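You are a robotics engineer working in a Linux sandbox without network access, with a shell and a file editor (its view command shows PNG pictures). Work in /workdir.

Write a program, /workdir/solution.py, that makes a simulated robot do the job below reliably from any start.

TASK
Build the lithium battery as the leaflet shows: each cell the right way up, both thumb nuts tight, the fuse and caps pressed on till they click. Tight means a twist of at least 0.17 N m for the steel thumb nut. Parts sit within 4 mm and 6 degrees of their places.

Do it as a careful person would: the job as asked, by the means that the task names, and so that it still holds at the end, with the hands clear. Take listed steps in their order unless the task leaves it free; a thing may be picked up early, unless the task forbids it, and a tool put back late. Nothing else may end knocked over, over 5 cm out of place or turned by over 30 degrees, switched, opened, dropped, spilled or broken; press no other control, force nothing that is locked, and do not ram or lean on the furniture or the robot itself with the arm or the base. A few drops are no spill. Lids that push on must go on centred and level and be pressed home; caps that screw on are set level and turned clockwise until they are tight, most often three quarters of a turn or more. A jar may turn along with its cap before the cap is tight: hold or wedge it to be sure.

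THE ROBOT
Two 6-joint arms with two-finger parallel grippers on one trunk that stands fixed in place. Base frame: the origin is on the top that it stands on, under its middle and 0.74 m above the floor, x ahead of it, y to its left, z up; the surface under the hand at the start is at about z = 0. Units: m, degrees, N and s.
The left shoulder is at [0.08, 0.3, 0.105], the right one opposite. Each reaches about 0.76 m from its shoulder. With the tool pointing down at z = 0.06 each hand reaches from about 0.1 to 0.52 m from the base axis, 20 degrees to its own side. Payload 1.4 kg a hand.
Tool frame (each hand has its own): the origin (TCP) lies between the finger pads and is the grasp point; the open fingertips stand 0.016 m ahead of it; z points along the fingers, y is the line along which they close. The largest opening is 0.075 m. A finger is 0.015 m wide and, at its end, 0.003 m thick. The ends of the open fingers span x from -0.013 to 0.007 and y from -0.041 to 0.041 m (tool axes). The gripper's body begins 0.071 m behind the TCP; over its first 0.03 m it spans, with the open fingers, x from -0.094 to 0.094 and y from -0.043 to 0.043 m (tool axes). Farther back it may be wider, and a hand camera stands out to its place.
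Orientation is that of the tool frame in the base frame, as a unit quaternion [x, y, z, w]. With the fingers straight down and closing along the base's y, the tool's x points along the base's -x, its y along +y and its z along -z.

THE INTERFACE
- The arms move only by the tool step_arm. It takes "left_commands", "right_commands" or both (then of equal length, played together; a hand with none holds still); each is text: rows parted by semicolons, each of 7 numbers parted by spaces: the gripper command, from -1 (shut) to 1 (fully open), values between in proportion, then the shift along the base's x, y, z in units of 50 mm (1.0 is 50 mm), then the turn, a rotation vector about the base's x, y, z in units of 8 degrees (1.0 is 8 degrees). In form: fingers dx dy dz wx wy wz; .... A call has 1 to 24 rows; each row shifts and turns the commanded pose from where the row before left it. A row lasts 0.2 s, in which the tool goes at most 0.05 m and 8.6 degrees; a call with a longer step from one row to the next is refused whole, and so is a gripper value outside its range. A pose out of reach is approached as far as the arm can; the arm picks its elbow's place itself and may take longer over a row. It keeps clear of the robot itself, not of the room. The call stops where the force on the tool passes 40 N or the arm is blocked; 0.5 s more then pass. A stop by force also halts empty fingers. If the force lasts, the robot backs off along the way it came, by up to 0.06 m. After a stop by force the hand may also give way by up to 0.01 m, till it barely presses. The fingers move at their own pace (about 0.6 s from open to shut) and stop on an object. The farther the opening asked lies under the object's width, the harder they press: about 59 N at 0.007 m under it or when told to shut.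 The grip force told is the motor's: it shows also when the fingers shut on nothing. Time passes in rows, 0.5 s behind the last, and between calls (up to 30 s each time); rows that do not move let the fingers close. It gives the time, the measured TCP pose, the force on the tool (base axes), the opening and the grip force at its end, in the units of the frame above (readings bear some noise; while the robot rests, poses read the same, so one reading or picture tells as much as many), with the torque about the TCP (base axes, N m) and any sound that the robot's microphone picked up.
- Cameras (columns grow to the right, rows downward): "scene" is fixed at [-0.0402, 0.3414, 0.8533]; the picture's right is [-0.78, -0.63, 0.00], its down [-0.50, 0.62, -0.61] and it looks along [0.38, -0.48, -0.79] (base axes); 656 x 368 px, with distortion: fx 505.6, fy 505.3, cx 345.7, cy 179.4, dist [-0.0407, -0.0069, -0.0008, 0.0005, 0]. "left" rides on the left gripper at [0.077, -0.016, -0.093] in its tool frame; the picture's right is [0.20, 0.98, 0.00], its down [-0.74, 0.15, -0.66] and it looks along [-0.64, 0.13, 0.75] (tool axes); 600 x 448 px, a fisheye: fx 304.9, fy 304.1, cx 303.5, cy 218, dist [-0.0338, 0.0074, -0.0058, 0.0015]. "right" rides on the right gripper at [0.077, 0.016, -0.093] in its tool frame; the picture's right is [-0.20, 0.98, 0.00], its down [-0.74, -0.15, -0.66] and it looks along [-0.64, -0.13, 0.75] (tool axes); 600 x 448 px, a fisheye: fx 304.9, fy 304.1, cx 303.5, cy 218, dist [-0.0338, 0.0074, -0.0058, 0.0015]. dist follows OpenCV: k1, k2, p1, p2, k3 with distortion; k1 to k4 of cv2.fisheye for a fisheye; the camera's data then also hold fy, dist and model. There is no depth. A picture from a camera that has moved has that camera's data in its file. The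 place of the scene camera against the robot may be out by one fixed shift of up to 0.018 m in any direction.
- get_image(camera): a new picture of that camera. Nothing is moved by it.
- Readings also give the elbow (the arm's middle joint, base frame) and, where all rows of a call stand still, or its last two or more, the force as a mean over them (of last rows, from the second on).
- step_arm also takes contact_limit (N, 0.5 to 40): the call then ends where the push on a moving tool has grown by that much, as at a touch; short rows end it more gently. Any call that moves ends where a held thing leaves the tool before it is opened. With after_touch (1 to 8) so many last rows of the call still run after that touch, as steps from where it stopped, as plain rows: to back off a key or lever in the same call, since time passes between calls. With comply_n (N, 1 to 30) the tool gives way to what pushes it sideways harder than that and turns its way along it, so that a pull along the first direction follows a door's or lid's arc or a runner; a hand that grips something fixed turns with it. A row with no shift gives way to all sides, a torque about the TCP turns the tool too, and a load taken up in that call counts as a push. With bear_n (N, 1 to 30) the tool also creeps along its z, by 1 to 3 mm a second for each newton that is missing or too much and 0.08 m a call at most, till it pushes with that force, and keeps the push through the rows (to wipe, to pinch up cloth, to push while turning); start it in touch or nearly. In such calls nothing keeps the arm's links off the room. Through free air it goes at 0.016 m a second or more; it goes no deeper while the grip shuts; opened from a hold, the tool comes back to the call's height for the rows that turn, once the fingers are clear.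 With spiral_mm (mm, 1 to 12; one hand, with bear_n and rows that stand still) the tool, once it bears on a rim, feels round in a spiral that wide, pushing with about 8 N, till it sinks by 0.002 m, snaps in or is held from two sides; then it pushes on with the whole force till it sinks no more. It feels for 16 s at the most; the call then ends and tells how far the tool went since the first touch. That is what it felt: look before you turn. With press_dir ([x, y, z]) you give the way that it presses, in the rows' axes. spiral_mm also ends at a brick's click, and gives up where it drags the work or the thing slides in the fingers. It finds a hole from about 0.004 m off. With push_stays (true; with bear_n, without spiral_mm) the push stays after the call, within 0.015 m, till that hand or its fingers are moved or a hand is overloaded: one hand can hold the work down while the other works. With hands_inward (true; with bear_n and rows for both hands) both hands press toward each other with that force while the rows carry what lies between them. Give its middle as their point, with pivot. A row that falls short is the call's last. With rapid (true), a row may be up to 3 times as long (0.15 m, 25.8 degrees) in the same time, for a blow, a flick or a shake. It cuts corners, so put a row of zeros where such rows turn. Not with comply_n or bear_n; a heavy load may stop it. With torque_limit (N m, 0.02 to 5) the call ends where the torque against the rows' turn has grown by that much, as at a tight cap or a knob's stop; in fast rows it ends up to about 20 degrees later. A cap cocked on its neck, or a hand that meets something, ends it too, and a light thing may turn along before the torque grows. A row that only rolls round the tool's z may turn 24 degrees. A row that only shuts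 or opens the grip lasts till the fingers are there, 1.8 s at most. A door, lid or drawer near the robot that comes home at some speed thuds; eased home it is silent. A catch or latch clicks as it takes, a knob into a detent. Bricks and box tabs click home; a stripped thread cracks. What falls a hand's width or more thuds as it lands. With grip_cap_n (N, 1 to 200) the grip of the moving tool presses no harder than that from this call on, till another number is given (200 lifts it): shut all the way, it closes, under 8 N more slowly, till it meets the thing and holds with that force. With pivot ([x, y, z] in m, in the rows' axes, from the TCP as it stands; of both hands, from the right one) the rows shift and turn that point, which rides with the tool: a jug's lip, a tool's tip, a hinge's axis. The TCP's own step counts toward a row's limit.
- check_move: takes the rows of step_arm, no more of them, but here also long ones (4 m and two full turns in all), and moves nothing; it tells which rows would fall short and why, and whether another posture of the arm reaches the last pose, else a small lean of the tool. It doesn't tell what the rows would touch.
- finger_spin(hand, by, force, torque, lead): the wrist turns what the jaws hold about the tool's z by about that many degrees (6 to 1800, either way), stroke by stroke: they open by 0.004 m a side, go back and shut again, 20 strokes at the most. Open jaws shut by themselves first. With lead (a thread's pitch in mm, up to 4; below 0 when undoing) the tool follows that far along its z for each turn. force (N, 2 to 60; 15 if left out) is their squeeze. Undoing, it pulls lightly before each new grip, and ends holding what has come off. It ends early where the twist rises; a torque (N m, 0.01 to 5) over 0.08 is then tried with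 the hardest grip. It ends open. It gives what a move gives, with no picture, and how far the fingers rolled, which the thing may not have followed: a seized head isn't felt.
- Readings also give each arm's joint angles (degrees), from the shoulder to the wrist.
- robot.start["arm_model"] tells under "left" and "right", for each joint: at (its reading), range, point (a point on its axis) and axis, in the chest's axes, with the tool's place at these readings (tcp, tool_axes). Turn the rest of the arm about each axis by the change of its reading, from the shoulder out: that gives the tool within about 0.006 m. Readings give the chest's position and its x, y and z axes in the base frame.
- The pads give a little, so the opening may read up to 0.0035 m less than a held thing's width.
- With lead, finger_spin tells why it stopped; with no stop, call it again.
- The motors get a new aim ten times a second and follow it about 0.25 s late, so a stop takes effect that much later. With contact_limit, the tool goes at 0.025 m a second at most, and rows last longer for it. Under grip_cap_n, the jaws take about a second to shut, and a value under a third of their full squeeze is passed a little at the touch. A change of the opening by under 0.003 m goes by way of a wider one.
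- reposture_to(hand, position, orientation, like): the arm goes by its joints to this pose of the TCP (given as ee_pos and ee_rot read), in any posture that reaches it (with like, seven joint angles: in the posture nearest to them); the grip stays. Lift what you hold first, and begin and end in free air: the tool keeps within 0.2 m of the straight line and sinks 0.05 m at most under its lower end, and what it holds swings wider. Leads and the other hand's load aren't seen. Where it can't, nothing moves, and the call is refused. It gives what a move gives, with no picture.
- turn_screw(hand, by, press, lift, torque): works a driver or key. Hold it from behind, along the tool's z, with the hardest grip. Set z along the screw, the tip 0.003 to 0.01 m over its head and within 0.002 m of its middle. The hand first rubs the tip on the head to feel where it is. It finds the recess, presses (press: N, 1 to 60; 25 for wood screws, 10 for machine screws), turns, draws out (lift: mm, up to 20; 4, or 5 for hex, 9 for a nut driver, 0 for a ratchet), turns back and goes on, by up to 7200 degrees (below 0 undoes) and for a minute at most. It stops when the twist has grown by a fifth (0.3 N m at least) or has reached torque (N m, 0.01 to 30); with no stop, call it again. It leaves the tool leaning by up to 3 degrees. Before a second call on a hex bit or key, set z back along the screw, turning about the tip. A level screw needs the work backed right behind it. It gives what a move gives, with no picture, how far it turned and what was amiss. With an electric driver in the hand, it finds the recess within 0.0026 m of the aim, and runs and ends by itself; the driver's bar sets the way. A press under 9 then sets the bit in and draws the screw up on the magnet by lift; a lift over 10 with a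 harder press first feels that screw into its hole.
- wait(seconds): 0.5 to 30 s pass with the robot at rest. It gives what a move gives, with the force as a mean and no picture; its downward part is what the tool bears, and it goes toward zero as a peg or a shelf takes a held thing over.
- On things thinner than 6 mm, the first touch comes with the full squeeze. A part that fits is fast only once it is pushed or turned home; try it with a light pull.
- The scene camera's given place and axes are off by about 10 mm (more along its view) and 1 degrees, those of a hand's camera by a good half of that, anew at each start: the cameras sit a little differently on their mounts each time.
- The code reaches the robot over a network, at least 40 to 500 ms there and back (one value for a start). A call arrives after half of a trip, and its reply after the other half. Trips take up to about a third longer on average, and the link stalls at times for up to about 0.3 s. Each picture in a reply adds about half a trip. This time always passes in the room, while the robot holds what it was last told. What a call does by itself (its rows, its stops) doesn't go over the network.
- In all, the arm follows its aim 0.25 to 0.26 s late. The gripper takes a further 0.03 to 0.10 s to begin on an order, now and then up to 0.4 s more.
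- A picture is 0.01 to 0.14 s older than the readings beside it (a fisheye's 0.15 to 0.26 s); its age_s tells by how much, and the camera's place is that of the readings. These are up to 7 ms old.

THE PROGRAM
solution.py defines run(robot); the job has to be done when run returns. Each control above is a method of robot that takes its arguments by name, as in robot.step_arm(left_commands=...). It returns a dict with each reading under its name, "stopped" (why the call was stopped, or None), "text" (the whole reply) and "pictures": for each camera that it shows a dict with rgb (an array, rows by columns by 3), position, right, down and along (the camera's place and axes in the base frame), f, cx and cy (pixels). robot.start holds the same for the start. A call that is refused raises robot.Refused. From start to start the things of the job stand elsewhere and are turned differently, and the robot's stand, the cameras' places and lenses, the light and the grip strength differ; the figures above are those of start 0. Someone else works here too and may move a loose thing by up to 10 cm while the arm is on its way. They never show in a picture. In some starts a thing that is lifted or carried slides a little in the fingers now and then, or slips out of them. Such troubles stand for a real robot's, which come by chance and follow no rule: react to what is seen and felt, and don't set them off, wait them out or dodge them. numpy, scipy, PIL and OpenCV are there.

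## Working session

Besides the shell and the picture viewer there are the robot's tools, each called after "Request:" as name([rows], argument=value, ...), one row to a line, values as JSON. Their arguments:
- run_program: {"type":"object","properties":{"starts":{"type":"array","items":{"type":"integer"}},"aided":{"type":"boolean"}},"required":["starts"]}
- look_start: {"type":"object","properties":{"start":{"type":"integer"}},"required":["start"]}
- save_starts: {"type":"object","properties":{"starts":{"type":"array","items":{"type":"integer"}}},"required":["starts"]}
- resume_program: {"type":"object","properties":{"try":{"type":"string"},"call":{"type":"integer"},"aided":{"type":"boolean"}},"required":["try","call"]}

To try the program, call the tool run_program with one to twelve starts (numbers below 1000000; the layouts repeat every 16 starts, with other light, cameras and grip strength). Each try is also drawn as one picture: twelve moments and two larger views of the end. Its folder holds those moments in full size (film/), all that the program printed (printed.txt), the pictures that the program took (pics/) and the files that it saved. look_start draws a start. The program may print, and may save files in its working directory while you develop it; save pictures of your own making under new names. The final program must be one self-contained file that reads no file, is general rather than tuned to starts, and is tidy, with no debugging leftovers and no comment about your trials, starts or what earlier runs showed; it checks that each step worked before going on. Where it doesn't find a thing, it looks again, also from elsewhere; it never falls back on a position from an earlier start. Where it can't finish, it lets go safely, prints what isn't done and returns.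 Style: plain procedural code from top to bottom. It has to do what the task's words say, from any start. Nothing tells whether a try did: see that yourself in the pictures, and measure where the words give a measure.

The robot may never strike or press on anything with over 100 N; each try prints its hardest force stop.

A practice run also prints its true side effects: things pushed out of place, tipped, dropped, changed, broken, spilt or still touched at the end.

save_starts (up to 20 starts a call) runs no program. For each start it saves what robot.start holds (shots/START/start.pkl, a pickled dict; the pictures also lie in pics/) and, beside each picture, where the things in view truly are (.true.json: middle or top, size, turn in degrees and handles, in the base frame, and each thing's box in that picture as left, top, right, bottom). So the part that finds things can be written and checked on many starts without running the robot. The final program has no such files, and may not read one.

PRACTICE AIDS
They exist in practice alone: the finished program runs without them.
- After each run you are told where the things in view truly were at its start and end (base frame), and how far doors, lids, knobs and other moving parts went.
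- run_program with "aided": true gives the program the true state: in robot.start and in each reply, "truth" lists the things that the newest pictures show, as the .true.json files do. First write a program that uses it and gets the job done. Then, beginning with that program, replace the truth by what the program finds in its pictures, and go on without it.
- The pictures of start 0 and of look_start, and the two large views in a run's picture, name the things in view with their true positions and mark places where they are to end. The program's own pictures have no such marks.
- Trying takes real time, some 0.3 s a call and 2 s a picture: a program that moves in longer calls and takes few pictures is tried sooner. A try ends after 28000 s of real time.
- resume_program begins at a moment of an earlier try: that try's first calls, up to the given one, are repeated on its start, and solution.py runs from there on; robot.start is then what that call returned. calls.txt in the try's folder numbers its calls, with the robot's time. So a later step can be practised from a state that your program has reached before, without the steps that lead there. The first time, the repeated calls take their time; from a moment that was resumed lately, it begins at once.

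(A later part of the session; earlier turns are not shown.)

```bash
cd /workdir && cat src/7_plan.py src/8_survey.py src/90_track.py
```

```text
# ---------------------------------------------------------------- room to move

CRUISE = 138
POSTS = np.vstack([outline(disc(x, y, 55, 0, 0), z)[:, :3] for x, y, top in ((0, 0, 400), (60, 300, 150), (60, -300, 150))
                   for z in range(0, top, 10)])
# For each arm, the space that the other one takes while it is parked.
OTHER_ARM = {'left': prism_faces(block(130, -330, 500, 210, 170, 700)), 'right': prism_faces(block(130, 350, 500, 210, 170, 700))}
BODY_CORNERS = np.vstack([corners(prism, z) for prism in (PALM, CAMERA, WRIST_BODY) for z in prism[5:7]])


def obstacles(*left_out):
    """Points on everything that stands on the bench."""
    return np.vstack([POSTS] + [carry(part['pose'], SKINS[part['kind']][0]) for part in PARTS
                                if not any(part is other for other in left_out)])


def extremes(tool, opening, load=None):
    """The corners of the hand and of its load, which is a kind of part with its pose in the hand."""
    tips = [(x, side * (opening / 2 + thick), z) for z, *ends, thick in FINGER[:3] for x in ends for side in (-1, 1)]
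    held = [carry(load[1], corners(prism, z)) for prism in SHAPES[load[0]] for z in prism[5:7]] if load else []
    return carry(tool, np.vstack([tips, BODY_CORNERS, *held]))


def distance(solids, points):
    """About how far the nearest point lies outside the solids."""
    return min((points @ planes[:, :3].T + planes[:, 3]).max(axis=1).min(initial=99) for planes in solids) if solids else 99


def clearance(arm, tool, opening, points, load=None):
    """The least distance, up to 15 mm, from the elbow, the hand and its load to these points and to the room."""
    outer = extremes(tool, opening, load)
    near = points[np.all((points > outer.min(axis=0) - 15) & (points < outer.max(axis=0) + 15), axis=1)]
    solids = hand_solids(tool, opening) + (solids_of(load[0], tool @ load[1]) if load else [])
    swing, shoulder, *_, roll = inverse(arm, tool)
    elbow = foot(arm) + [0, np.sin(swing) * (20 + UPPER_ARM * np.sin(shoulder)) - 50, 200]
    motor = carry(tool @ at(-CRANK, 0, -HAND, -roll), [[-88, -28, 0], [-88, 28, 0]])
    return min(15, distance(solids, near), distance([*ROOM.values(), OTHER_ARM[arm]], np.vstack([outer, elbow, motor])),
               carry(tool, BODY_CORNERS)[:, 2].min())


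def leaned(arm, pose):
    """The pose with the fingers leaning outward just so far that the arm reaches it; None if it can't."""
    out = pose[:2, 3] - foot(arm)[:2]
    axis = np.array([out[1], -out[0], 0]) / norm(out)
    for angle in np.arange(0, 51, 2.5) * DEG:
        tilted = pose.copy()
        tilted[:3, :3] = turn(*axis * angle)[:3, :3] @ pose[:3, :3]
        if leeway(joints_for(arm, tilted)) > 3 * DEG:
            return tilted
    return None


def column(arm, pose, opening, load=None):
    """Poses straight up from this one until the hand and its load are above all parts."""
    poses = [pose]
    while poses[-1] is not None and extremes(poses[-1], opening, load)[:, 2].min() < CRUISE:
        poses.append(leaned(arm, at(z=15 * len(poses)) @ pose))
    return None if poses[-1] is None else poses


def sweep(stops):
    """Joint readings on the way through a list of them, without the first."""
    return [joints for start, end in zip(stops, stops[1:])
            for joints in np.linspace(start, end, int(np.abs(end - start).max() / (4 * DEG)) + 2)[1:]]


def routes(arm, goal, opening, load):
    """Ways to a pose, the plainest first: straight; up, across and down; the same with the arm drawn in."""
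    start = tool_of(arm)
    if miss(start, goal) < 60:
        yield [joints_for(arm, pose) for pose in straight(start, goal)]
    up, down = ([joints_for(arm, pose) for pose in column(arm, end, opening, load) or [end]] for end in (start, goal))
    for radius, height in ((None, None), (280, 230), (220, 280)):
        stops = [up[-1], down[-1]]
        if radius:
            hub = joints_for(arm, leaned(arm, at(*foot(arm)[:2], height) @ at(x=radius) @ DOWN))
            swing = np.clip((up[-1][0] + down[-1][0]) / 2, *sorted([-15 * DEG * SIDE[arm], -60 * DEG * SIDE[arm]]))
            stops[1:1] = [np.r_[turned, hub[1:5], end[5]] for turned, end in (
                (up[-1][0], up[-1]), (swing, up[-1]), (swing, down[-1]), (down[-1][0], down[-1]))]
        yield up[1:] + up[-1:] + sweep(stops) + down[::-1]


def travel(robot, arm, goal):
    """Brings the tool to a pose in free air, clear of everything. Returns whether it got there."""
    if goal is None:
        return False
    held = ARMS[arm]['held']
    load, points = held and (held['kind'], held['in hand']), obstacles(held)
    opening = max(ARMS[arm]['opening'], ARMS[arm]['told opening'])
    wanted = min(9, *(clearance(arm, end, opening, points, load) - 1 for end in (tool_of(arm), goal)))
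    tried = []
    for path in routes(arm, goal, opening, load):
        tried.append((min(clearance(arm, tool_at(arm, joints), opening, points, load) for joints in path), path))
        if tried[-1][0] >= wanted:
            break
    room, path = max(tried, key=lambda entry: entry[0])
    return room > min(0, wanted) and not follow(robot, arm, path + path[-1:])['stopped']


# ---------------------------------------------------------------- choosing a grasp
# A grip is (x, y, turns, width, height of the fingertips, top of what they hold, cost).

QUARTERS, ALL_ROUND = np.arange(4) * np.pi / 2, np.arange(24) * np.pi / 12
ALONG_Y, ALONG_X = QUARTERS[::2], QUARTERS[1::2]
GRIPS = {
    'plus cell': [(0, 0, [0], 32, 46, 70, 0), (0, 0, [0], 32, 56, 70, 0.3)],
    'frame': [(x, 0, ALONG_X, 12, 1.5, 9, 0) for x in (-36, 36)] + [(0, y, ALONG_Y, 15.8, 1.5, 9, 0.1) for y in (-40, 40)],
    'red link': [(0, -12, ALL_ROUND, 14, 12, 25, 0)],
    'wide link': [(0, 0, ALONG_Y, 16, 6.5, 17, 0), (0, 0, ALONG_X, 28, 6.5, 17, 0.1)],
    'cover': [(0, 24, ALONG_Y, 12, 18, 31, 0), (0, 24, ALONG_X, 52, 18, 31, 0.3)],
    'nut': [(0, 0, [0], 23.6, 4.5, 17, 0)],
    'fuse': [(0, 0, ALONG_Y, 17, 14, 27, 0), (0, 0, ALONG_X, 22, 14, 27, 0)],
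    'red cap': [(0, 0, [0], 21, 4, 18, 0)],
}
GRIPS.update({'minus cell': GRIPS['plus cell'], 'black link': GRIPS['red link'], 'black cap': GRIPS['red cap']})
TILTS = np.array([0, 8, -10, 16, -20, 24, 32, 40]) * DEG
PICK_ROOM, RELEASE_ROOM = 13, 6
GOOD = 1.15
# What has gone wrong is avoided from then on: each entry is a kind of part, an arm and a grasp.
FAILED = []


def grasps_of(kind):
    """Ways to hold a part: the tool's pose in the part's frame, the width held and a cost."""
    for (x, y, turns, width, tips, top, cost), tilt in itertools.product(GRIPS[kind], TILTS):
        half = (top - tips) / 2
        for yaw in turns:
            tool = at(x, y, tips + half * np.cos(tilt) + 7 * np.sin(abs(tilt)), yaw) @ turn(y=-tilt) @ DOWN @ at(z=half - 16)
            if distance(hand_solids(tool, width + RELEASE_ROOM), SKINS[kind][0]) > 1:
                yield tool, width, cost + tilt ** 2 * 2


def alike(kind, pose):
    """The poses in which a part looks as in this one."""
    return [pose @ at(yaw=yaw) for yaw in (np.arange(0, 6.2, PERIOD[kind]) if PERIOD[kind] else ALL_ROUND)]


def access(arm, kind, pose, grasp, opening, upright, points, solids):
    """The cost of holding a part in this pose and of the way up from there; inf where it can't be done.

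    The first stretch of that way, of the length upright, is made without leaning.
    """
    tool, load = pose @ grasp, (kind, inv(grasp))
    slack = min(leeway(joints_for(arm, at(z=height) @ tool)) for height in (-3, upright)) / DEG
    if slack < 3:
        return np.inf
    room = clearance(arm, tool, opening, points)
    poses = column(arm, tool, opening, load) if room > 1 else None
    if poses is None:
        return np.inf
    for above in poses[1:]:
        room = min(room, clearance(arm, above, opening, points, load if above[2, 3] > tool[2, 3] + upright else None))
        if room < 1:
            return np.inf
    unseen = hidden(solids, (tool @ GIVEN_MOUNT[arm])[:3, 3], carry(tool, [[0, 0, 8]]), 0)[0]
    return 2 / min(room, 8) + 2 / min(slack, 12) + 0.3 * unseen


def plan(part, goals, upright):
    """The best way to bring a part into one of the goal poses, or None."""
    kind, others, best = part['kind'], (obstacles(part), solids_but(part)), {'cost': np.inf}
    for (grasp, width, cost), arm in itertools.product(sorted(grasps_of(kind), key=lambda entry: entry[2]), SIDE):
        if cost + 0.83 > best['cost']:
            break
        cost += 0.6 * sum(entry[:2] == (kind, arm) and np.allclose(entry[2], grasp) for entry in FAILED)
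        picks = [(access(arm, kind, pose, grasp, width + PICK_ROOM, 20, *others), pose) for pose in alike(kind, part['pose'])]
        pick_cost, start = min(picks, key=lambda entry: entry[0])
        if cost + pick_cost + 0.41 < best['cost']:
            places = [(access(arm, kind, pose, grasp, width + RELEASE_ROOM, upright, *others), pose)
                      for goal in goals for pose in alike(kind, goal)]
            place_cost, end = min(places, key=lambda entry: entry[0])
            if cost + pick_cost + place_cost < best['cost']:
                best = {'cost': cost + pick_cost + place_cost, 'arm': arm, 'grasp': grasp, 'width': width, 'start': start, 'end': end}
    return best if best['cost'] < np.inf else None


def free_places(part, yaws):
    """Clear places on the bench for this part: between the arms, before the right one and before the left one."""
    points = obstacles(part)
    grid = level_grid(np.arange(140, 440, 20), np.arange(-440, 300, 20), 0).reshape(-1, 3)
    for ideal, yaw in itertools.product(((240, 0, 0), (300, -230, 0), (300, 200, 0)), yaws):
        for spot in sorted(grid, key=lambda spot: norm(spot - ideal))[:120]:
            pose = at(*spot, yaw)
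            if (distance(solids_of(part['kind'], pose), points) > 32
                    and distance(ROOM.values(), carry(pose, SKINS[part['kind']][0])) > 40):
                yield pose
                break


def plan_relay(part, goals, upright):
    """The way to a place on the bench from which a part is taken better, with the cost of the harder leg; or None."""
    best, stand = {'cost': np.inf}, part['pose']
    yaws = [yaw_of(goals[0]) + turned * DEG for turned in (0, -60, 60)] if PERIOD[part['kind']] else [0]
    for pose in list(free_places(part, yaws)):
        part['pose'] = pose
        second = plan(part, goals, upright)
        part['pose'] = stand
        first = second and second['cost'] < best['cost'] and plan(part, [pose], 10)
        if first and max(second['cost'], first['cost'] - 0.6) < best['cost']:
            best = {**first, 'cost': max(second['cost'], first['cost'] - 0.6)}
        if best['cost'] < GOOD:
            break
    return best if best['cost'] < np.inf else None

# ---------------------------------------------------------------- looking round

GROUPS = (('cover', 'frame'), ('plus cell', 'minus cell'), ('wide link', 'red link', 'black link'),
          ('fuse', 'red cap', 'nut', 'black cap'))
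# Where to look from: (x, y from the holder, yaw in degrees).
STATIONS = {'right': ((330, 0, 0), (340, -140, -25), (200, -160, -25), (300, 30, -60), (330, -20, 70), (340, 140, 35),
                      (210, 190, 20), (160, 40, 0)),
            'left': ((330, 330, 0), (170, 300, -10), (340, 170, -30), (220, 120, -60), (300, 40, -20))}


def look(robot, arm):
    return make_view(arm, note(robot.get_image(camera=arm))['pictures'][arm], ARMS[arm]['opening'])


def over(arm, x, y, yaw, height=178):
    """A pose for looking down, or None where the arm can't take one."""
    pose = leaned(arm, at(x, y, height, yaw) @ DOWN)
    return pose if pose is not None and -pose[2, 2] > np.cos(38 * DEG) and norm([x, y] - foot(arm)[:2]) > 150 else None


def park(robot, arm):
    """Draws an arm back to its own side."""
    pose = over(arm, 235, 300 * SIDE[arm] + (70 if arm == 'left' else -10), 0, 200)
    return miss(tool_of(arm), pose) < 30 or travel(robot, arm, pose)


def take_turn(robot, arm):
    """Makes room for an arm."""
    return park(robot, 'left' if arm == 'right' else 'right')


def survey_view(robot, arm, x, y, yaw, views):
    """Looks from one place, if the arm gets there, and adds the view."""
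    pose = over(arm, x, y, yaw)
    if pose is None or not take_turn(robot, arm) or not travel(robot, arm, pose):
        return
    view = look(robot, arm)
    mounts = [other['fitted mount'] for other in views if other['arm'] == arm and other['fitted mount'] is not None]
    view['fitted mount'] = fit_mount(view) if len(mounts) < 3 else None
    if view['fitted mount'] is not None and not mounts:
        ARMS[arm]['mount'] = view['mount'] = view['fitted mount']
    view['sightings'] = sight_landmarks(view, views)
    views.append(view)


def survey(robot):
    """Calibrates both arms on the big parts and finds all parts. Returns whether none is missing."""
    views = []
    for x, y, yaw in ((260, -210, 0), (300, -90, 20), (300, -310, -10), (220, 0, 30), (360, -180, 45)):
        survey_view(robot, 'right', x, y, yaw * DEG, views)
        if views and 'holder' in views[-1]['sightings']:
            break
    else:
        return False
    middle = (views[-1]['tool'] @ views[-1]['mount'] @ views[-1]['sightings']['holder'])[1, 3]
    for dx, dy, dyaw in ((0, 0, 0), (-40, 50, 20), (30, 25, -15)):
        for arm, stations in STATIONS.items():
            for x, y, yaw in stations:
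                survey_view(robot, arm, x + dx, middle + y + dy, (yaw + dyaw) * DEG, views)
            calibrate(views)
        PARTS.clear()
        find_parts(views, ['holder'], BENCH)
        if PARTS:
            holder = part_of('holder')
            find_parts(views, GROUPS[0], around(holder['pose'], 400))
            BARE_BENCH[:] = map_room(views)
            for kinds in GROUPS[1:]:
                find_parts(views, kinds, BARE_BENCH)
            votes = marks_shown(views, holder['pose']) - marks_shown(views, holder['pose'] @ at(yaw=np.pi))
            holder.update(pose=holder['pose'] @ at(yaw=0 if votes > 0 else np.pi), seat=at())
            if len(PARTS) == sum(NEEDED.values()) and abs(votes) > 1:
                return True
    return False


def begin(robot):
    PARTS.clear()
    ROOM.clear()
    for arm in SIDE:
        ARMS[arm] = {'errors': np.zeros(8), 'mount': GIVEN_MOUNT[arm], 'wood': np.array([0.25, 0.16, 0.075]),
                     'heading': np.zeros(6), 'swing': None, 'told opening': OPEN, 'held': None}
    note(robot.start)
    for state in ARMS.values():
        state['aim'] = state['joints']



# ---------------------------------------------------------------- keeping track of the parts

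# How far a part may be from where it is believed to be: on the bench, in its seat, in the fingers, or as seen from
# an arm that is pushed aside.
NEAR = np.array([5, 5, 2, 0.15 * DEG, 0.15 * DEG, 4 * DEG])
SEATED = np.array([0.3, 0.3, 0.03, 0.01 * DEG, 0.01 * DEG, 0.3 * DEG])
GRIPPED = np.array([0.3, 0.3, 0.3, 0.1 * DEG, 0.4 * DEG, 0.5 * DEG])
SUNK = np.array([0.1, 0.1, 4, 0.1 * DEG, 6 * DEG, 0.3 * DEG])
SLIPPED = np.array([3, 0.3, 3, 0.3 * DEG, 6 * DEG, 3 * DEG])
SHAKEN = np.array([5, 5, 5, 0.3 * DEG, 0.3 * DEG, 0.5 * DEG])
REACHES = (10, 7, 4, 2.5, 1.5)
IN_SIGHT = 110


def level(pose):
    return at(*pose[:3, 3], yaw_of(pose))


def is_small(part):
    """Whether a part is too small for its size in a picture to tell how far away it is."""
    return part['kind'] in ('nut', 'fuse', 'red cap', 'black cap')


def riding(part, borne):
    return [(other['kind'], inv(part['pose']) @ other['pose']) for other in borne]


def sight(view, part, spread, axes=None, reaches=REACHES, borne=()):
    """Fits a part, with any parts borne by it, near where it is believed to be.

    Returns its pose, the share of the edges that are found there, and the number of edges in sight.
    """
    others = solids_but(part, *borne)
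    fits = [fit(view, part['kind'], part['pose'], spread, others, reaches[first:], axes, riding(part, borne))
            for first in range(0, len(reaches) - 1, 2)]
    return max(fits, key=lambda found: found[1] * found[2])


def seated():
    return [part for part in PARTS if part['seat'] is not None]


def top_of_stack():
    """The uppermost of the big parts that are built in."""
    return next(part for part in map(part_of, LANDMARKS[::-1]) if part['seat'] is not None)


def move_stack(top, pose):
    base = pose @ inv(top['seat'])
    for part in seated():
        part['pose'] = base @ part['seat']


def stack_parts():
    """The top of the battery and, while that is the holder, the cells in it."""
    top = top_of_stack()
    return [top] + [part for part in seated() if part is not top and top['kind'] == 'holder']


def stack_in_sight(view, tool):
    """How many of the battery's edges the camera would see past its load with the tool in this pose."""
    top, *cells = stack_parts()
    held = ARMS[view['arm']]['held']
    others = solids_but(top, held, *cells) + (solids_of(held['kind'], tool @ held['in hand']) if held else [])
    return len(visible_edges({**view, 'tool': tool}, top['kind'], top['pose'], others, riding(top, cells)))


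def sight_stack(view):
    """Measures where the battery stands, by its top; it may have been moved. Returns whether it is seen."""
    top, *cells = stack_parts()
    last, sideways = top['pose'], (view['tool'] @ view['mount'])[:3, :2]

    def starts():
        yield [last], 0.55
        yield [at(*sideways @ shift) @ last for shift in itertools.product((-6, 0, 6), repeat=2)], 0.42
        yield [like(pose, last, np.pi) for pose in guesses([view], top['kind'], around(last, 130), 4, last[2, 3])], 0.55

    for poses, least in starts():
        fits = [(last, 0, 0)]
        for pose in poses:
            move_stack(top, pose)
            fits.append(sight(view, top, SHAKEN if apart(pose, last) < 10 else LOOSE, view['tool'], (20, 14, *REACHES), cells))
        pose, support, _ = max(fits, key=lambda found: found[1] * (found[2] > 60))
        move_stack(top, pose if support > least else last)
        if support > least:
            return True
    return False


def holds(arm):
    """Whether the fingers still have their load between them."""
    return ARMS[arm]['held'] is not None and ARMS[arm]['opening'] > 4


def sight_load(view, fresh=False):
    """Measures how the held part sits in the fingers, if it is freshly taken or has slid. Returns whether it is there."""
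    part, tool = ARMS[view['arm']]['held'], view['tool']
    if not holds(view['arm']):
        return False
    part['pose'] = tool @ part['in hand']
    pose, support, count = sight(view, part, GRIPPED, tool) if fresh else sight(view, part, GRIPPED / 10, tool, REACHES[-2:])
    upright = tool @ turn(y=-np.arcsin(tool[2, 0]))
    for spread, margin in ((SUNK, 1.3), (SLIPPED, 1.7)):
        slid, new_support, new_count = sight(view, part, spread, upright, (20, 14, *REACHES))
        if new_support > 0.4 and new_support * new_count > margin * support * count + 8:
            pose, fresh = slid, True
            break
    if fresh:
        part.update({'pose': pose, 'in hand': inv(tool) @ pose})
    return True


def sight_loose(view, part):
    """Measures where a part stands on the bench. Returns whether it is there."""
    part['pose'] = at(*part['pose'][:2, 3], 0, yaw_of(part['pose']))
    pose, support, _ = sight(view, part, NEAR * [1, 1, 0.15 if is_small(part) else 1, 1, 1, 1])
    there = support * np.sqrt(colour_match(view, part['kind'], pose, solids_but(part))[0]) > SURE
    if there:
        part['pose'] = level(pose)
    return there


def in_view(view, part):
    return colour_match(view, part['kind'], part['pose'], solids_but(part))[1] > 0.5


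def spot(view, part):
    """Measures where a loose part stands, or finds it close by if it has been moved. Returns whether it is seen."""
    if sight_loose(view, part):
        return True
    found = candidates([view], part['kind'], around(part['pose'], 120), 4, [other for other in PARTS if other is not part])
    if found and found[0][1] > VERY_SURE:
        part['pose'] = level(found[0][0])
    return bool(found) and found[0][1] > VERY_SURE


def review(view, target):
    """Measures anew what stands round a part that is to be taken."""
    for part in PARTS:
        if part['seat'] is None and part is not target and apart(part['pose'], target['pose']) < 150 and in_view(view, part):
            spot(view, part)
    if apart(top_of_stack()['pose'], target['pose']) < 220 and stack_in_sight(view, view['tool']) > 2 * IN_SIGHT:
        sight_stack(view)
```

```bash
cd /workdir && cat src/91_handle.py src/92_nuts.py src/93_task.py
```

```text
# ---------------------------------------------------------------- taking and setting down

def lift(robot, arm, height):
    goal = leaned(arm, at(z=height) @ tool_of(arm))
    if goal is not None:
        slide(robot, arm, goal)


def rise(robot, arm):
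    """Draws the hand and its load straight up until they are above all parts."""
    held = ARMS[arm]['held']
    poses = column(arm, tool_of(arm), ARMS[arm]['opening'], held and (held['kind'], held['in hand']))
    if poses is None:
        lift(robot, arm, 40)
    else:
        follow(robot, arm, [joints_for(arm, pose) for pose in poses + poses[-1:]])


def reach_for(robot, part, way):
    """Brings the open fingers round a part, and forgets the part if it isn't there. Returns whether they are round it."""
    arm, grasp, opening = way['arm'], way['grasp'], way['width'] + PICK_ROOM
    part['pose'], ARMS[arm]['told opening'] = way['start'], opening
    if not take_turn(robot, arm) or not travel(robot, arm, column(arm, part['pose'] @ grasp, opening)[-1]):
        return False
    seen = False
    for height in (32, 4, 0):
        view, before = look(robot, arm), part['pose']
        if height == 32:
            review(view, part)
        if in_view(view, part):
            seen = spot(view, part)
            if not seen:
                forget(part)
                return False
        goal = at(z=height) @ part['pose'] @ grasp
        if (apart(before, part['pose']) > 15 or leeway(joints_for(arm, part['pose'] @ grasp)) < 0
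                or clearance(arm, part['pose'] @ grasp, opening, obstacles(part)) < 0):
            return False
        if height and not travel(robot, arm, leaned(arm, goal) if height > 20 else goal):
            return False
    return seen and (settle(robot, arm, goal, 1.0) or miss(tool_of(arm), goal) < 2.5)


def pick(robot, part, way):
    """Takes a part as planned. Returns whether it is in the hand."""
    arm, grasp = way['arm'], way['grasp']
    if not reach_for(robot, part, way):
        return False
    off = untwist(inv(tool_of(arm)) @ part['pose'] @ grasp)
    set_fingers(robot, arm, 0)
    part.update({'in hand': twist(off * [1, 0, 1, 0, 1, 0]) @ inv(grasp), 'width': way['width']})
    if abs(ARMS[arm]['opening'] + 1.2 - way['width']) > 3.5:
        set_fingers(robot, arm, way['width'] + PICK_ROOM)
        return False
    ARMS[arm]['held'] = part
    rise(robot, arm)
    return sight_load(look(robot, arm), fresh=True)


def let_go(robot, arm, room):
    """Takes the push off the held part, opens the fingers a little and draws them up."""
    nudge(robot, arm, tool_of(arm), touching=True)
    set_fingers(robot, arm, min(OPEN, ARMS[arm]['opening'] + 1 + room))
    ARMS[arm]['held'] = None
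    lift(robot, arm, 35)


def set_down(robot, arm, pose):
    """Stands the held part on the bench. Returns whether it is seen to stand there."""
    part = ARMS[arm]['held']
    for height in (30, 6):
        if not travel(robot, arm, leaned(arm, at(z=height) @ pose @ inv(part['in hand']))) or not sight_load(look(robot, arm)):
            return False
    goal = pose @ inv(part['in hand'])
    work_down(robot, arm, at(z=5) @ goal, at(z=-2) @ goal, pose[:3, 3], 3)
    part['pose'] = tool_of(arm) @ part['in hand']
    let_go(robot, arm, PICK_ROOM)
    return sight_loose(look(robot, arm), part)


# ---------------------------------------------------------------- putting a part into its seat

# For each kind: what it sits on, how far above its seat it first meets that, the push (N) that it enters with,
# the radius in which it can slide about on the rim, and how far off it may land and still go in.
FITS = {'plus cell': ('holder', 20, 5.5, 1.5, 2), 'frame': ('holder', 37, 4, 1.5, 2.5), 'red link': ('frame', 9, 3.5, 1.5, 1.7),
        'cover': ('holder', 28, 4, 1.5, 2.5), 'nut': ('holder', 7.3, 3, 1, 1.7), 'fuse': ('cover', 8, 11, 0.6, 1.3),
        'red cap': ('red link', 12.7, 7, 0, 1.2), 'black cap': ('black link', 12.7, 7, 0, 1.2)}
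FITS.update({'minus cell': FITS['plus cell'], 'black link': FITS['red link'], 'wide link': FITS['red link']})
CLICKING = ('fuse', 'red cap', 'black cap')
COVER_TOP = SHAPES['cover'][0][6]


def glance(robot, arm, view):
    """Moves the load aside to see the battery that it hides. Returns whether the battery is seen."""
    held, points = ARMS[arm]['held'], obstacles(ARMS[arm]['held'])
    for radius in (50, 75, 110):
        poses = [leaned(arm, at(*carry(turn(z=yaw), [radius, 0, 3])) @ view['tool']) for yaw in ALL_ROUND[::2]]
        poses = [pose for pose in poses if pose is not None
                 and clearance(arm, pose, view['opening'], points, (held['kind'], held['in hand'])) > 6]
        count, pose = max(((stack_in_sight(view, pose), pose) for pose in poses), key=lambda entry: entry[0], default=(0, None))
        if count > IN_SIGHT and travel(robot, arm, pose):
            view = look(robot, arm)
            return sight_load(view) and sight_stack(view)
    return False


def watch(robot, arm, anchor, insist=False):
    """Looks at the held part and, unless it hides that, at what it goes onto. Returns whether all is as it should be."""
    view = look(robot, arm)
    if not sight_load(view):
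        return False
    if stack_in_sight(view, view['tool']) < IN_SIGHT:
        return not insist or glance(robot, arm, view)
    if not sight_stack(view):
        return False
    top = top_of_stack()
    if anchor is not top:
        pose, support, count = sight(view, anchor, SEATED, reaches=REACHES[-3:])
        if support > 0.45 and count > 20:
            anchor.update(pose=pose, seat=top['seat'] @ inv(top['pose']) @ pose)
    return True


def tool_over(part, anchor, seat, height, aside=(0, 0)):
    """The tool's pose that holds the part so high over its seat, and so far aside."""
    return anchor['pose'] @ seat @ at(*aside, height) @ inv(part['in hand'])


def off_seat(part, anchor, seat):
    return untwist(inv(anchor['pose'] @ seat) @ part['pose'])


def height_over(part, anchor, seat):
    """How high the part's highest corner stands over its place in the seat."""
    return carry(inv(anchor['pose'] @ seat) @ part['pose'], 0.9 * corners(SHAPES[part['kind']][0], 0))[:, 2].max()


def gauge(robot, arm, goal):
    """Stands a small part on the cover for a moment, which shows just how far from the camera it is held."""
    part, cover = ARMS[arm]['held'], part_of('cover')
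    points, load = obstacles(part), (part['kind'], part['in hand'])
    spots = carry(cover['pose'], level_grid(np.arange(-84, 85, 7), np.arange(-35, 36, 7), COVER_TOP).reshape(-1, 3))
    for spot in sorted(spots, key=lambda spot: norm(spot - goal[:3, 3])):
        tool = at(*spot - goal[:3, 3]) @ goal @ inv(part['in hand'])
        if all(leeway(joints_for(arm, at(z=height) @ tool)) > DEG and clearance(arm, at(z=height) @ tool, part['width'], points, load) > 6
               for height in (7, 16, 25)) and travel(robot, arm, at(z=7) @ tool):
            break
    else:
        return True
    work_down(robot, arm, at(z=5) @ tool, tool, spot, 3.5)
    view = look(robot, arm)
    if not sight_load(view) or not sight_stack(view):
        return False
    ray = carry(part['pose'], [0, 0, 12]) - eye_of(view)
    shift = ray * (COVER_TOP - (inv(cover['pose']) @ part['pose'])[2, 3]) / ray[2]
    if norm(shift) < 8:
        part['in hand'] = inv(view['tool']) @ at(*shift) @ part['pose']
    slide(robot, arm, at(z=25) @ tool)
    return True


def approach(robot, arm, anchor, seat):
    """Brings the held part close over its seat. Returns whether it got there."""
    part = ARMS[arm]['held']
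    above = column(arm, tool_over(part, anchor, seat, 0), ARMS[arm]['opening'], (part['kind'], part['in hand']))
    if above is None or not travel(robot, arm, above[-1]) or not watch(robot, arm, anchor):
        return False
    if is_small(part) and not gauge(robot, arm, anchor['pose'] @ seat):
        return False
    hover = FITS[part['kind']][1] + 10
    if not travel(robot, arm, leaned(arm, tool_over(part, anchor, seat, hover))) or not watch(robot, arm, anchor, insist=True):
        return False
    return miss(tool_of(arm), tool_over(part, anchor, seat, hover)) < 15 or travel(robot, arm, leaned(arm, tool_over(part, anchor, seat, hover)))


def next_aim(misses, catch):
    """Where the mouth most likely is, against where it is seen to be, after these touchdowns have missed it."""
    grid = level_grid(*[np.arange(-6, 6.1, 0.5)] * 2, 0)[..., :2]
    odds = np.exp(-norm(grid, axis=-1) / 1.5)
    for missed in misses:
        odds *= 1 - 0.85 * np.exp(-(norm(grid - missed, axis=-1) / catch) ** 4)
    return grid.reshape(-1, 2)[cv2.GaussianBlur(odds, (0, 0), catch).argmax()]


def enter(robot, arm, anchor, seat):
    """Feels the held part into the mouth of its seat, trying round about if need be. Returns whether it is in."""
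    part, misses = ARMS[arm]['held'], []
    _, mouth, force, radius, catch = FITS[part['kind']]
    for _ in range(10):
        aside = next_aim(misses, catch)
        for _ in range(4):
            nudge(robot, arm, tool_over(part, anchor, seat, mouth + 3, aside))
            if not watch(robot, arm, anchor):
                return False
            off = off_seat(part, anchor, seat) - [*aside, mouth + 3, 0, 0, 0]
            if norm(off[:2]) < 0.6 * catch and abs(off[2]) < 2 and norm(off[3:]) < 1.2 * DEG:
                break
        work_down(robot, arm, tool_over(part, anchor, seat, mouth + 2, aside), tool_over(part, anchor, seat, mouth - 1, aside),
                  part['pose'][:3, 3], force, radius)
        if not watch(robot, arm, anchor):
            return False
        landed = off_seat(part, anchor, seat)[:2]
        if height_over(part, anchor, seat) < mouth - min(4, 0.35 * mouth) and norm(landed) < 4.5:
            return True
        misses.append(aside if radius > 0.8 else landed)
        if norm(landed) > 4:
            slide(robot, arm, at(z=mouth + 3 - off_seat(part, anchor, seat)[2]) @ tool_of(arm))
    return False


def push_home(robot, arm, anchor, seat):
    """Works the part down into its seat, until it clicks if it is of that kind. Returns whether it is there."""
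    part = ARMS[arm]['held']
    clicks = part['kind'] in CLICKING
    for force in (14, 19, 26) if clicks else (4, 6, 9):
        start = tool_over(part, anchor, seat, max(0, off_seat(part, anchor, seat)[2] - 2))
        work_down(robot, arm, start, tool_over(part, anchor, seat, 0), part['pose'][:3, 3], force)
        if not watch(robot, arm, anchor):
            return False
        if height_over(part, anchor, seat) < 3.5 and (not clicks or any('snap' in sound for sound in HEARD)):
            return True
    return height_over(part, anchor, seat) < 1.3


def sits(view, part):
    """Whether a part is seen in its seat."""
    if not sight_stack(view):
        return False
    if part is top_of_stack():
        return abs(part_of('holder')['pose'][2, 3]) < 5 and part['pose'][2, 2] > np.cos(2.5 * DEG)
    pose, support, _ = sight(view, part, SEATED * [1, 1, 30, 1, 1, 1])
    return support > 0.33 and norm(untwist(inv(part['pose']) @ pose)[:3]) < 6


def leave(robot, arm, anchor, seat):
    """Lets go of the part in its seat and looks at it, if need be twice. Returns whether it is seen there."""
    part = ARMS[arm]['held']
    part.update(seat=anchor['seat'] @ seat, pose=anchor['pose'] @ seat)
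    let_go(robot, arm, RELEASE_ROOM)
    if sits(look(robot, arm), part):
        return True
    return travel(robot, arm, over(arm, *part['pose'][:2, 3], yaw_of(tool_of(arm) @ DOWN), 190)) and sits(look(robot, arm), part)


# ---------------------------------------------------------------- turning the thumb nuts
# Angles here count clockwise, seen from above.

# The light grip (N) slips on the nut before it can do harm. The twists (N m) are as read, with the wrist's friction.
LIGHT_GRIP, HARD_GRIP = 24, 200
SNUG, TIGHT = 0.17, 0.35
CLEAR_OF_NUT, TURN = 34, 2 * np.pi


def nut_pose(nut):
    """A nut halfway down its thread, where the fingers stay while it turns."""
    return level(nut['pose']) @ at(z=-2.5)


def plan_strokes(nut):
    """The arm, the grasp and the first and last angle of the longest stroke about the nut's rod; or None."""
    points, pose, best = obstacles(nut), nut_pose(nut), (20 * DEG, None)
    angles = np.arange(48) * 7.5 * DEG
    for (grasp, _, cost), arm in itertools.product(grasps_of('nut'), SIDE):
        tools = [pose @ at(yaw=-angle) @ grasp for angle in angles]
        free = [min(leeway(joints_for(arm, at(z=z) @ tool)) for z in (0, 6)) > 3 * DEG
                and clearance(arm, tool, CLEAR_OF_NUT, points) > 3 for tool in tools]
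        count, first = max((np.argmin(np.append(np.roll(free, -first), False)), first) for first in range(48))
        if angles[count - 1] * (count > 0) - cost > best[0]:
            best = angles[count - 1] - cost, {'arm': arm, 'grasp': grasp, 'first': angles[first], 'last': angles[first] + angles[count - 1]}
    return best[1]


def on_nut(nut, strokes, angle):
    return nut_pose(nut) @ at(yaw=-angle) @ strokes['grasp']


def angle_of(nut, strokes):
    """The angle at which the tool stands."""
    middle = (strokes['first'] + strokes['last']) / 2
    return middle - yaw_of(tool_of(strokes['arm']) @ inv(on_nut(nut, strokes, middle)))


def swing_to(robot, nut, strokes, angle, step=7.5 * DEG, **options):
    """Turns the tool about the rod."""
    start = angle_of(nut, strokes)
    angles = np.append(np.linspace(start, angle, int(abs(angle - start) / step) + 2)[1:], angle)
    return follow(robot, strokes['arm'], [joints_for(strokes['arm'], on_nut(nut, strokes, angle)) for angle in angles], **options)


def go_to_nut(robot, nut):
    """Puts open fingers round a nut on its rod. Returns the plan of the strokes, or None."""
    strokes = plan_strokes(nut)
    if strokes is None or not take_turn(robot, strokes['arm']):
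        return None
    arm, middle = strokes['arm'], (strokes['first'] + strokes['last']) / 2
    ARMS[arm]['told opening'] = CLEAR_OF_NUT + 4
    for height in (30, 0):
        pose = leaned(arm, at(z=height) @ on_nut(nut, strokes, middle)) if height else on_nut(nut, strokes, middle)
        if pose is None or not travel(robot, arm, pose) or not sight_stack(look(robot, arm)):
            return None
    return strokes


def grip_nut(robot, nut, strokes, angle, force):
    """Opens the fingers, turns them to an angle and shuts them again. Returns whether they hold the nut."""
    arm = strokes['arm']
    if ARMS[arm]['told opening'] < CLEAR_OF_NUT:
        set_fingers(robot, arm, CLEAR_OF_NUT)
    swing_to(robot, nut, strokes, angle)
    set_fingers(robot, arm, 0, grip_cap_n=force)
    return abs(ARMS[arm]['opening'] - 23) < 3


def run_nut(robot, nut, strokes, amount):
    """Runs a nut down by so much, or back if that is below zero. Returns whether it became snug on the way; None if it is missed."""
    start, end = (strokes['first'], strokes['last'])[::int(np.sign(amount))]
    while abs(amount) > DEG:
        if not grip_nut(robot, nut, strokes, start, LIGHT_GRIP if amount > 0 else HARD_GRIP):
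            return None
        stroke = min(amount, end - start, key=abs)
        reply = swing_to(robot, nut, strokes, start + stroke, touching=True)
        if amount > 0 and reply[strokes['arm'] + '_wrist_torque'][2] > SNUG:
            return True
        amount -= stroke
    return False


def tighten(robot, nut, strokes):
    """Turns a snug nut on in small steps until the twist is there twice running. Returns whether it is."""
    for _ in range(int(3 * TURN / (strokes['last'] - strokes['first']))):
        if not grip_nut(robot, nut, strokes, strokes['first'], HARD_GRIP):
            return False
        felt = 0
        for angle in np.arange(strokes['first'] + 5 * DEG, strokes['last'], 9 * DEG):
            before, felt = felt, swing_to(robot, nut, strokes, angle, 3 * DEG, touching=True)[strokes['arm'] + '_wrist_torque'][2]
            if min(before, felt) > TIGHT:
                return True
    return False


def leave_nut(robot, strokes):
    nudge(robot, strokes['arm'], tool_of(strokes['arm']), touching=True)
    set_fingers(robot, strokes['arm'], CLEAR_OF_NUT, grip_cap_n=HARD_GRIP)
    rise(robot, strokes['arm'])


def fasten(robot, first, second):
    """Tightens both nuts. Returns whether both are tight.

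    The rods stand outside the cells, so one nut alone would tip the cover like a see-saw. The first nut therefore
    stops short of the cover, and the second is eased again before the first comes down.
    """
    for nut, amounts, finish in ((first, [4.2], False), (second, [9, -0.55], False), (first, [5], True), (second, [], True)):
        strokes = go_to_nut(robot, nut)
        if strokes is None:
            return False
        done = all(run_nut(robot, nut, strokes, amount * TURN) is not None for amount in amounts)
        done = done and (not finish or tighten(robot, nut, strokes))
        leave_nut(robot, strokes)
        if not done:
            return False
    return True


# ---------------------------------------------------------------- when a part is not where it was

def search(robot, arm, place):
    """Looks for the missing parts, first round a place and then all over the bench. Returns whether all are found."""
    (x, y), middle, views = place[:2, 3], part_of('holder')['pose'][1, 3], []
    stations = [(arm, None)] + [(own, (x + dx, y + dy, yaw * DEG)) for own in sorted(SIDE, key=lambda own: own != arm)
                                for dx, dy, yaw in ((30, 0, 0), (0, -60, -60), (0, 60, 60))]
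    stations += [(own, (x, middle + y, yaw * DEG)) for own in STATIONS for x, y, yaw in STATIONS[own]]
    for own, station in stations:
        if not any(map(missing, NEEDED)):
            return True
        pose = station and over(own, *station)
        if station is None or (take_turn(robot, own) and travel(robot, own, pose)):
            views.append(look(robot, own))
            find_parts(views[-1:], NEEDED, BARE_BENCH, VERY_SURE)
    find_parts(views, NEEDED, BARE_BENCH)
    return not any(map(missing, NEEDED))


def free_hand(robot, arm):
    """Stands what the hand still holds on the bench, or forgets where that is if it has lost it, and draws the hand up."""
    part = ARMS[arm]['held']
    if holds(arm):
        rise(robot, arm)
        grasp, others = inv(part['in hand']), (obstacles(part), solids_but(part))
        places = [(access(arm, part['kind'], pose, grasp, part['width'] + PICK_ROOM, 10, *others), pose)
                  for place in free_places(part, [0]) for pose in (place @ at(yaw=yaw) for yaw in ALL_ROUND)]
        cost, pose = min(places, key=lambda entry: entry[0], default=(np.inf, None))
        if cost < np.inf and set_down(robot, arm, pose):
            part = None
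    if ARMS[arm]['held'] is not None and not holds(arm):
        let_go(robot, arm, PICK_ROOM)
    if part is not None and ARMS[arm]['held'] is None:
        forget(part)
    rise(robot, arm)


# ---------------------------------------------------------------- the job

def choose(kind, seat):
    """A loose part of this kind and the way to its seat or, where that is awkward, to a better place on the bench."""
    anchor = part_of(FITS[kind][0])
    goals, upright = [at(*anchor['pose'][:2, 3], anchor['seat'][2, 3], yaw_of(anchor['pose'])) @ seat], FITS[kind][1] + 8
    ways = []
    for part in sorted((part for part in PARTS if part['kind'] == kind and part['seat'] is None), key=lambda part: -remoteness(part['pose'])):
        ways.append((plan(part, goals, upright) or {'cost': np.inf}, part))
        if ways[-1][0]['cost'] < 1.4:
            break
    way, part = min(ways, key=lambda entry: entry[0]['cost'])
    if way['cost'] < np.inf:
        way['seat'] = seat @ inv(goals[0]) @ way['end']
    for _, other in ways:
        relay = way['cost'] > 1.7 and other.get('moves', 0) < 2 and plan_relay(other, goals, upright)
        if relay and relay['cost'] + 0.3 < way['cost']:
            way, part = relay, other
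    return part, way


def remoteness(pose):
    return min(norm(pose[:2, 3] - foot(arm)[:2]) for arm in SIDE)


def came_out(robot, arm, part):
    """Whether a part that was put into its seat turns up on the bench."""
    forget(part)
    if search(robot, arm, part['pose']):
        return True
    PARTS.append(part)
    return False


def put_in(robot, arm, seat):
    """Puts the held part into its seat. Returns whether it is seen to sit there."""
    part = ARMS[arm]['held']
    anchor = part_of(FITS[part['kind']][0])
    HEARD.clear()
    for _ in range(2):
        if approach(robot, arm, anchor, seat) and enter(robot, arm, anchor, seat) and push_home(robot, arm, anchor, seat):
            return leave(robot, arm, anchor, seat) or not came_out(robot, arm, part)
        if not holds(arm):
            break
        rise(robot, arm)
    return False


def build_in(robot, kind, seat):
    """Fetches a part of this kind and puts it into a seat, trying again if that goes wrong. Returns whether it is in."""
    FAILED.clear()
    for _ in range(8):
        part, way = choose(kind, seat)
        if way['cost'] == np.inf:
            return False
        arm = way['arm']
        if pick(robot, part, way):
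            if 'seat' in way and put_in(robot, arm, way['seat']):
                return True
            if 'seat' not in way and set_down(robot, arm, way['end']):
                part['moves'] = part.get('moves', 0) + 1
                continue
        FAILED.append((kind, arm, way['grasp']))
        place = tool_of(arm)
        free_hand(robot, arm)
        if ARMS[arm]['held'] is not None or not search(robot, arm, place):
            return False
    return False


def steps():
    """The leaflet's steps in their order: a name and the seats that are filled in it."""
    wells = [('plus cell' if x in COLUMNS[::2] else 'minus cell', at(x, y, 6)) for x in COLUMNS for y in ROWS]
    wells.sort(key=lambda well: -remoteness(part_of('holder')['pose'] @ well[1]))
    return [('cells', wells), ('frame', [('frame', at(z=76))]),
            ('links', [('wide link', at()), ('red link', at(-54)), ('black link', at(54))]),
            ('cover', [('cover', at(z=85))]), ('nuts', [('nut', at(x, 0, 105.7)) for x in RODS]),
            ('fuse', [('fuse', at(0, -20, COVER_TOP))]), ('caps', [(kind, at(0, -12, 24.8)) for kind in ('red cap', 'black cap')])]


def build(robot, undone):
    """Works through the steps, striking each off the list once it is done."""
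    if not survey(robot):
        print('Not all parts were found.')
        return
    for name, seats in steps():
        for kind, seat in seats:
            if not build_in(robot, kind, seat):
                print(f'A {kind} could not be put in.')
                return
        if name == 'nuts' and not fasten(robot, *[part for part in PARTS if part['kind'] == 'nut']):
            print('The nuts could not be tightened.')
            return
        undone.remove(name)


def run(robot):
    undone = ['cells', 'frame', 'links', 'cover', 'nuts', 'fuse', 'caps']
    begin(robot)
    build(robot, undone)
    for arm in SIDE:
        park(robot, arm)
    print('Not done: ' + ', '.join(undone) if undone else 'The battery is built.')
```

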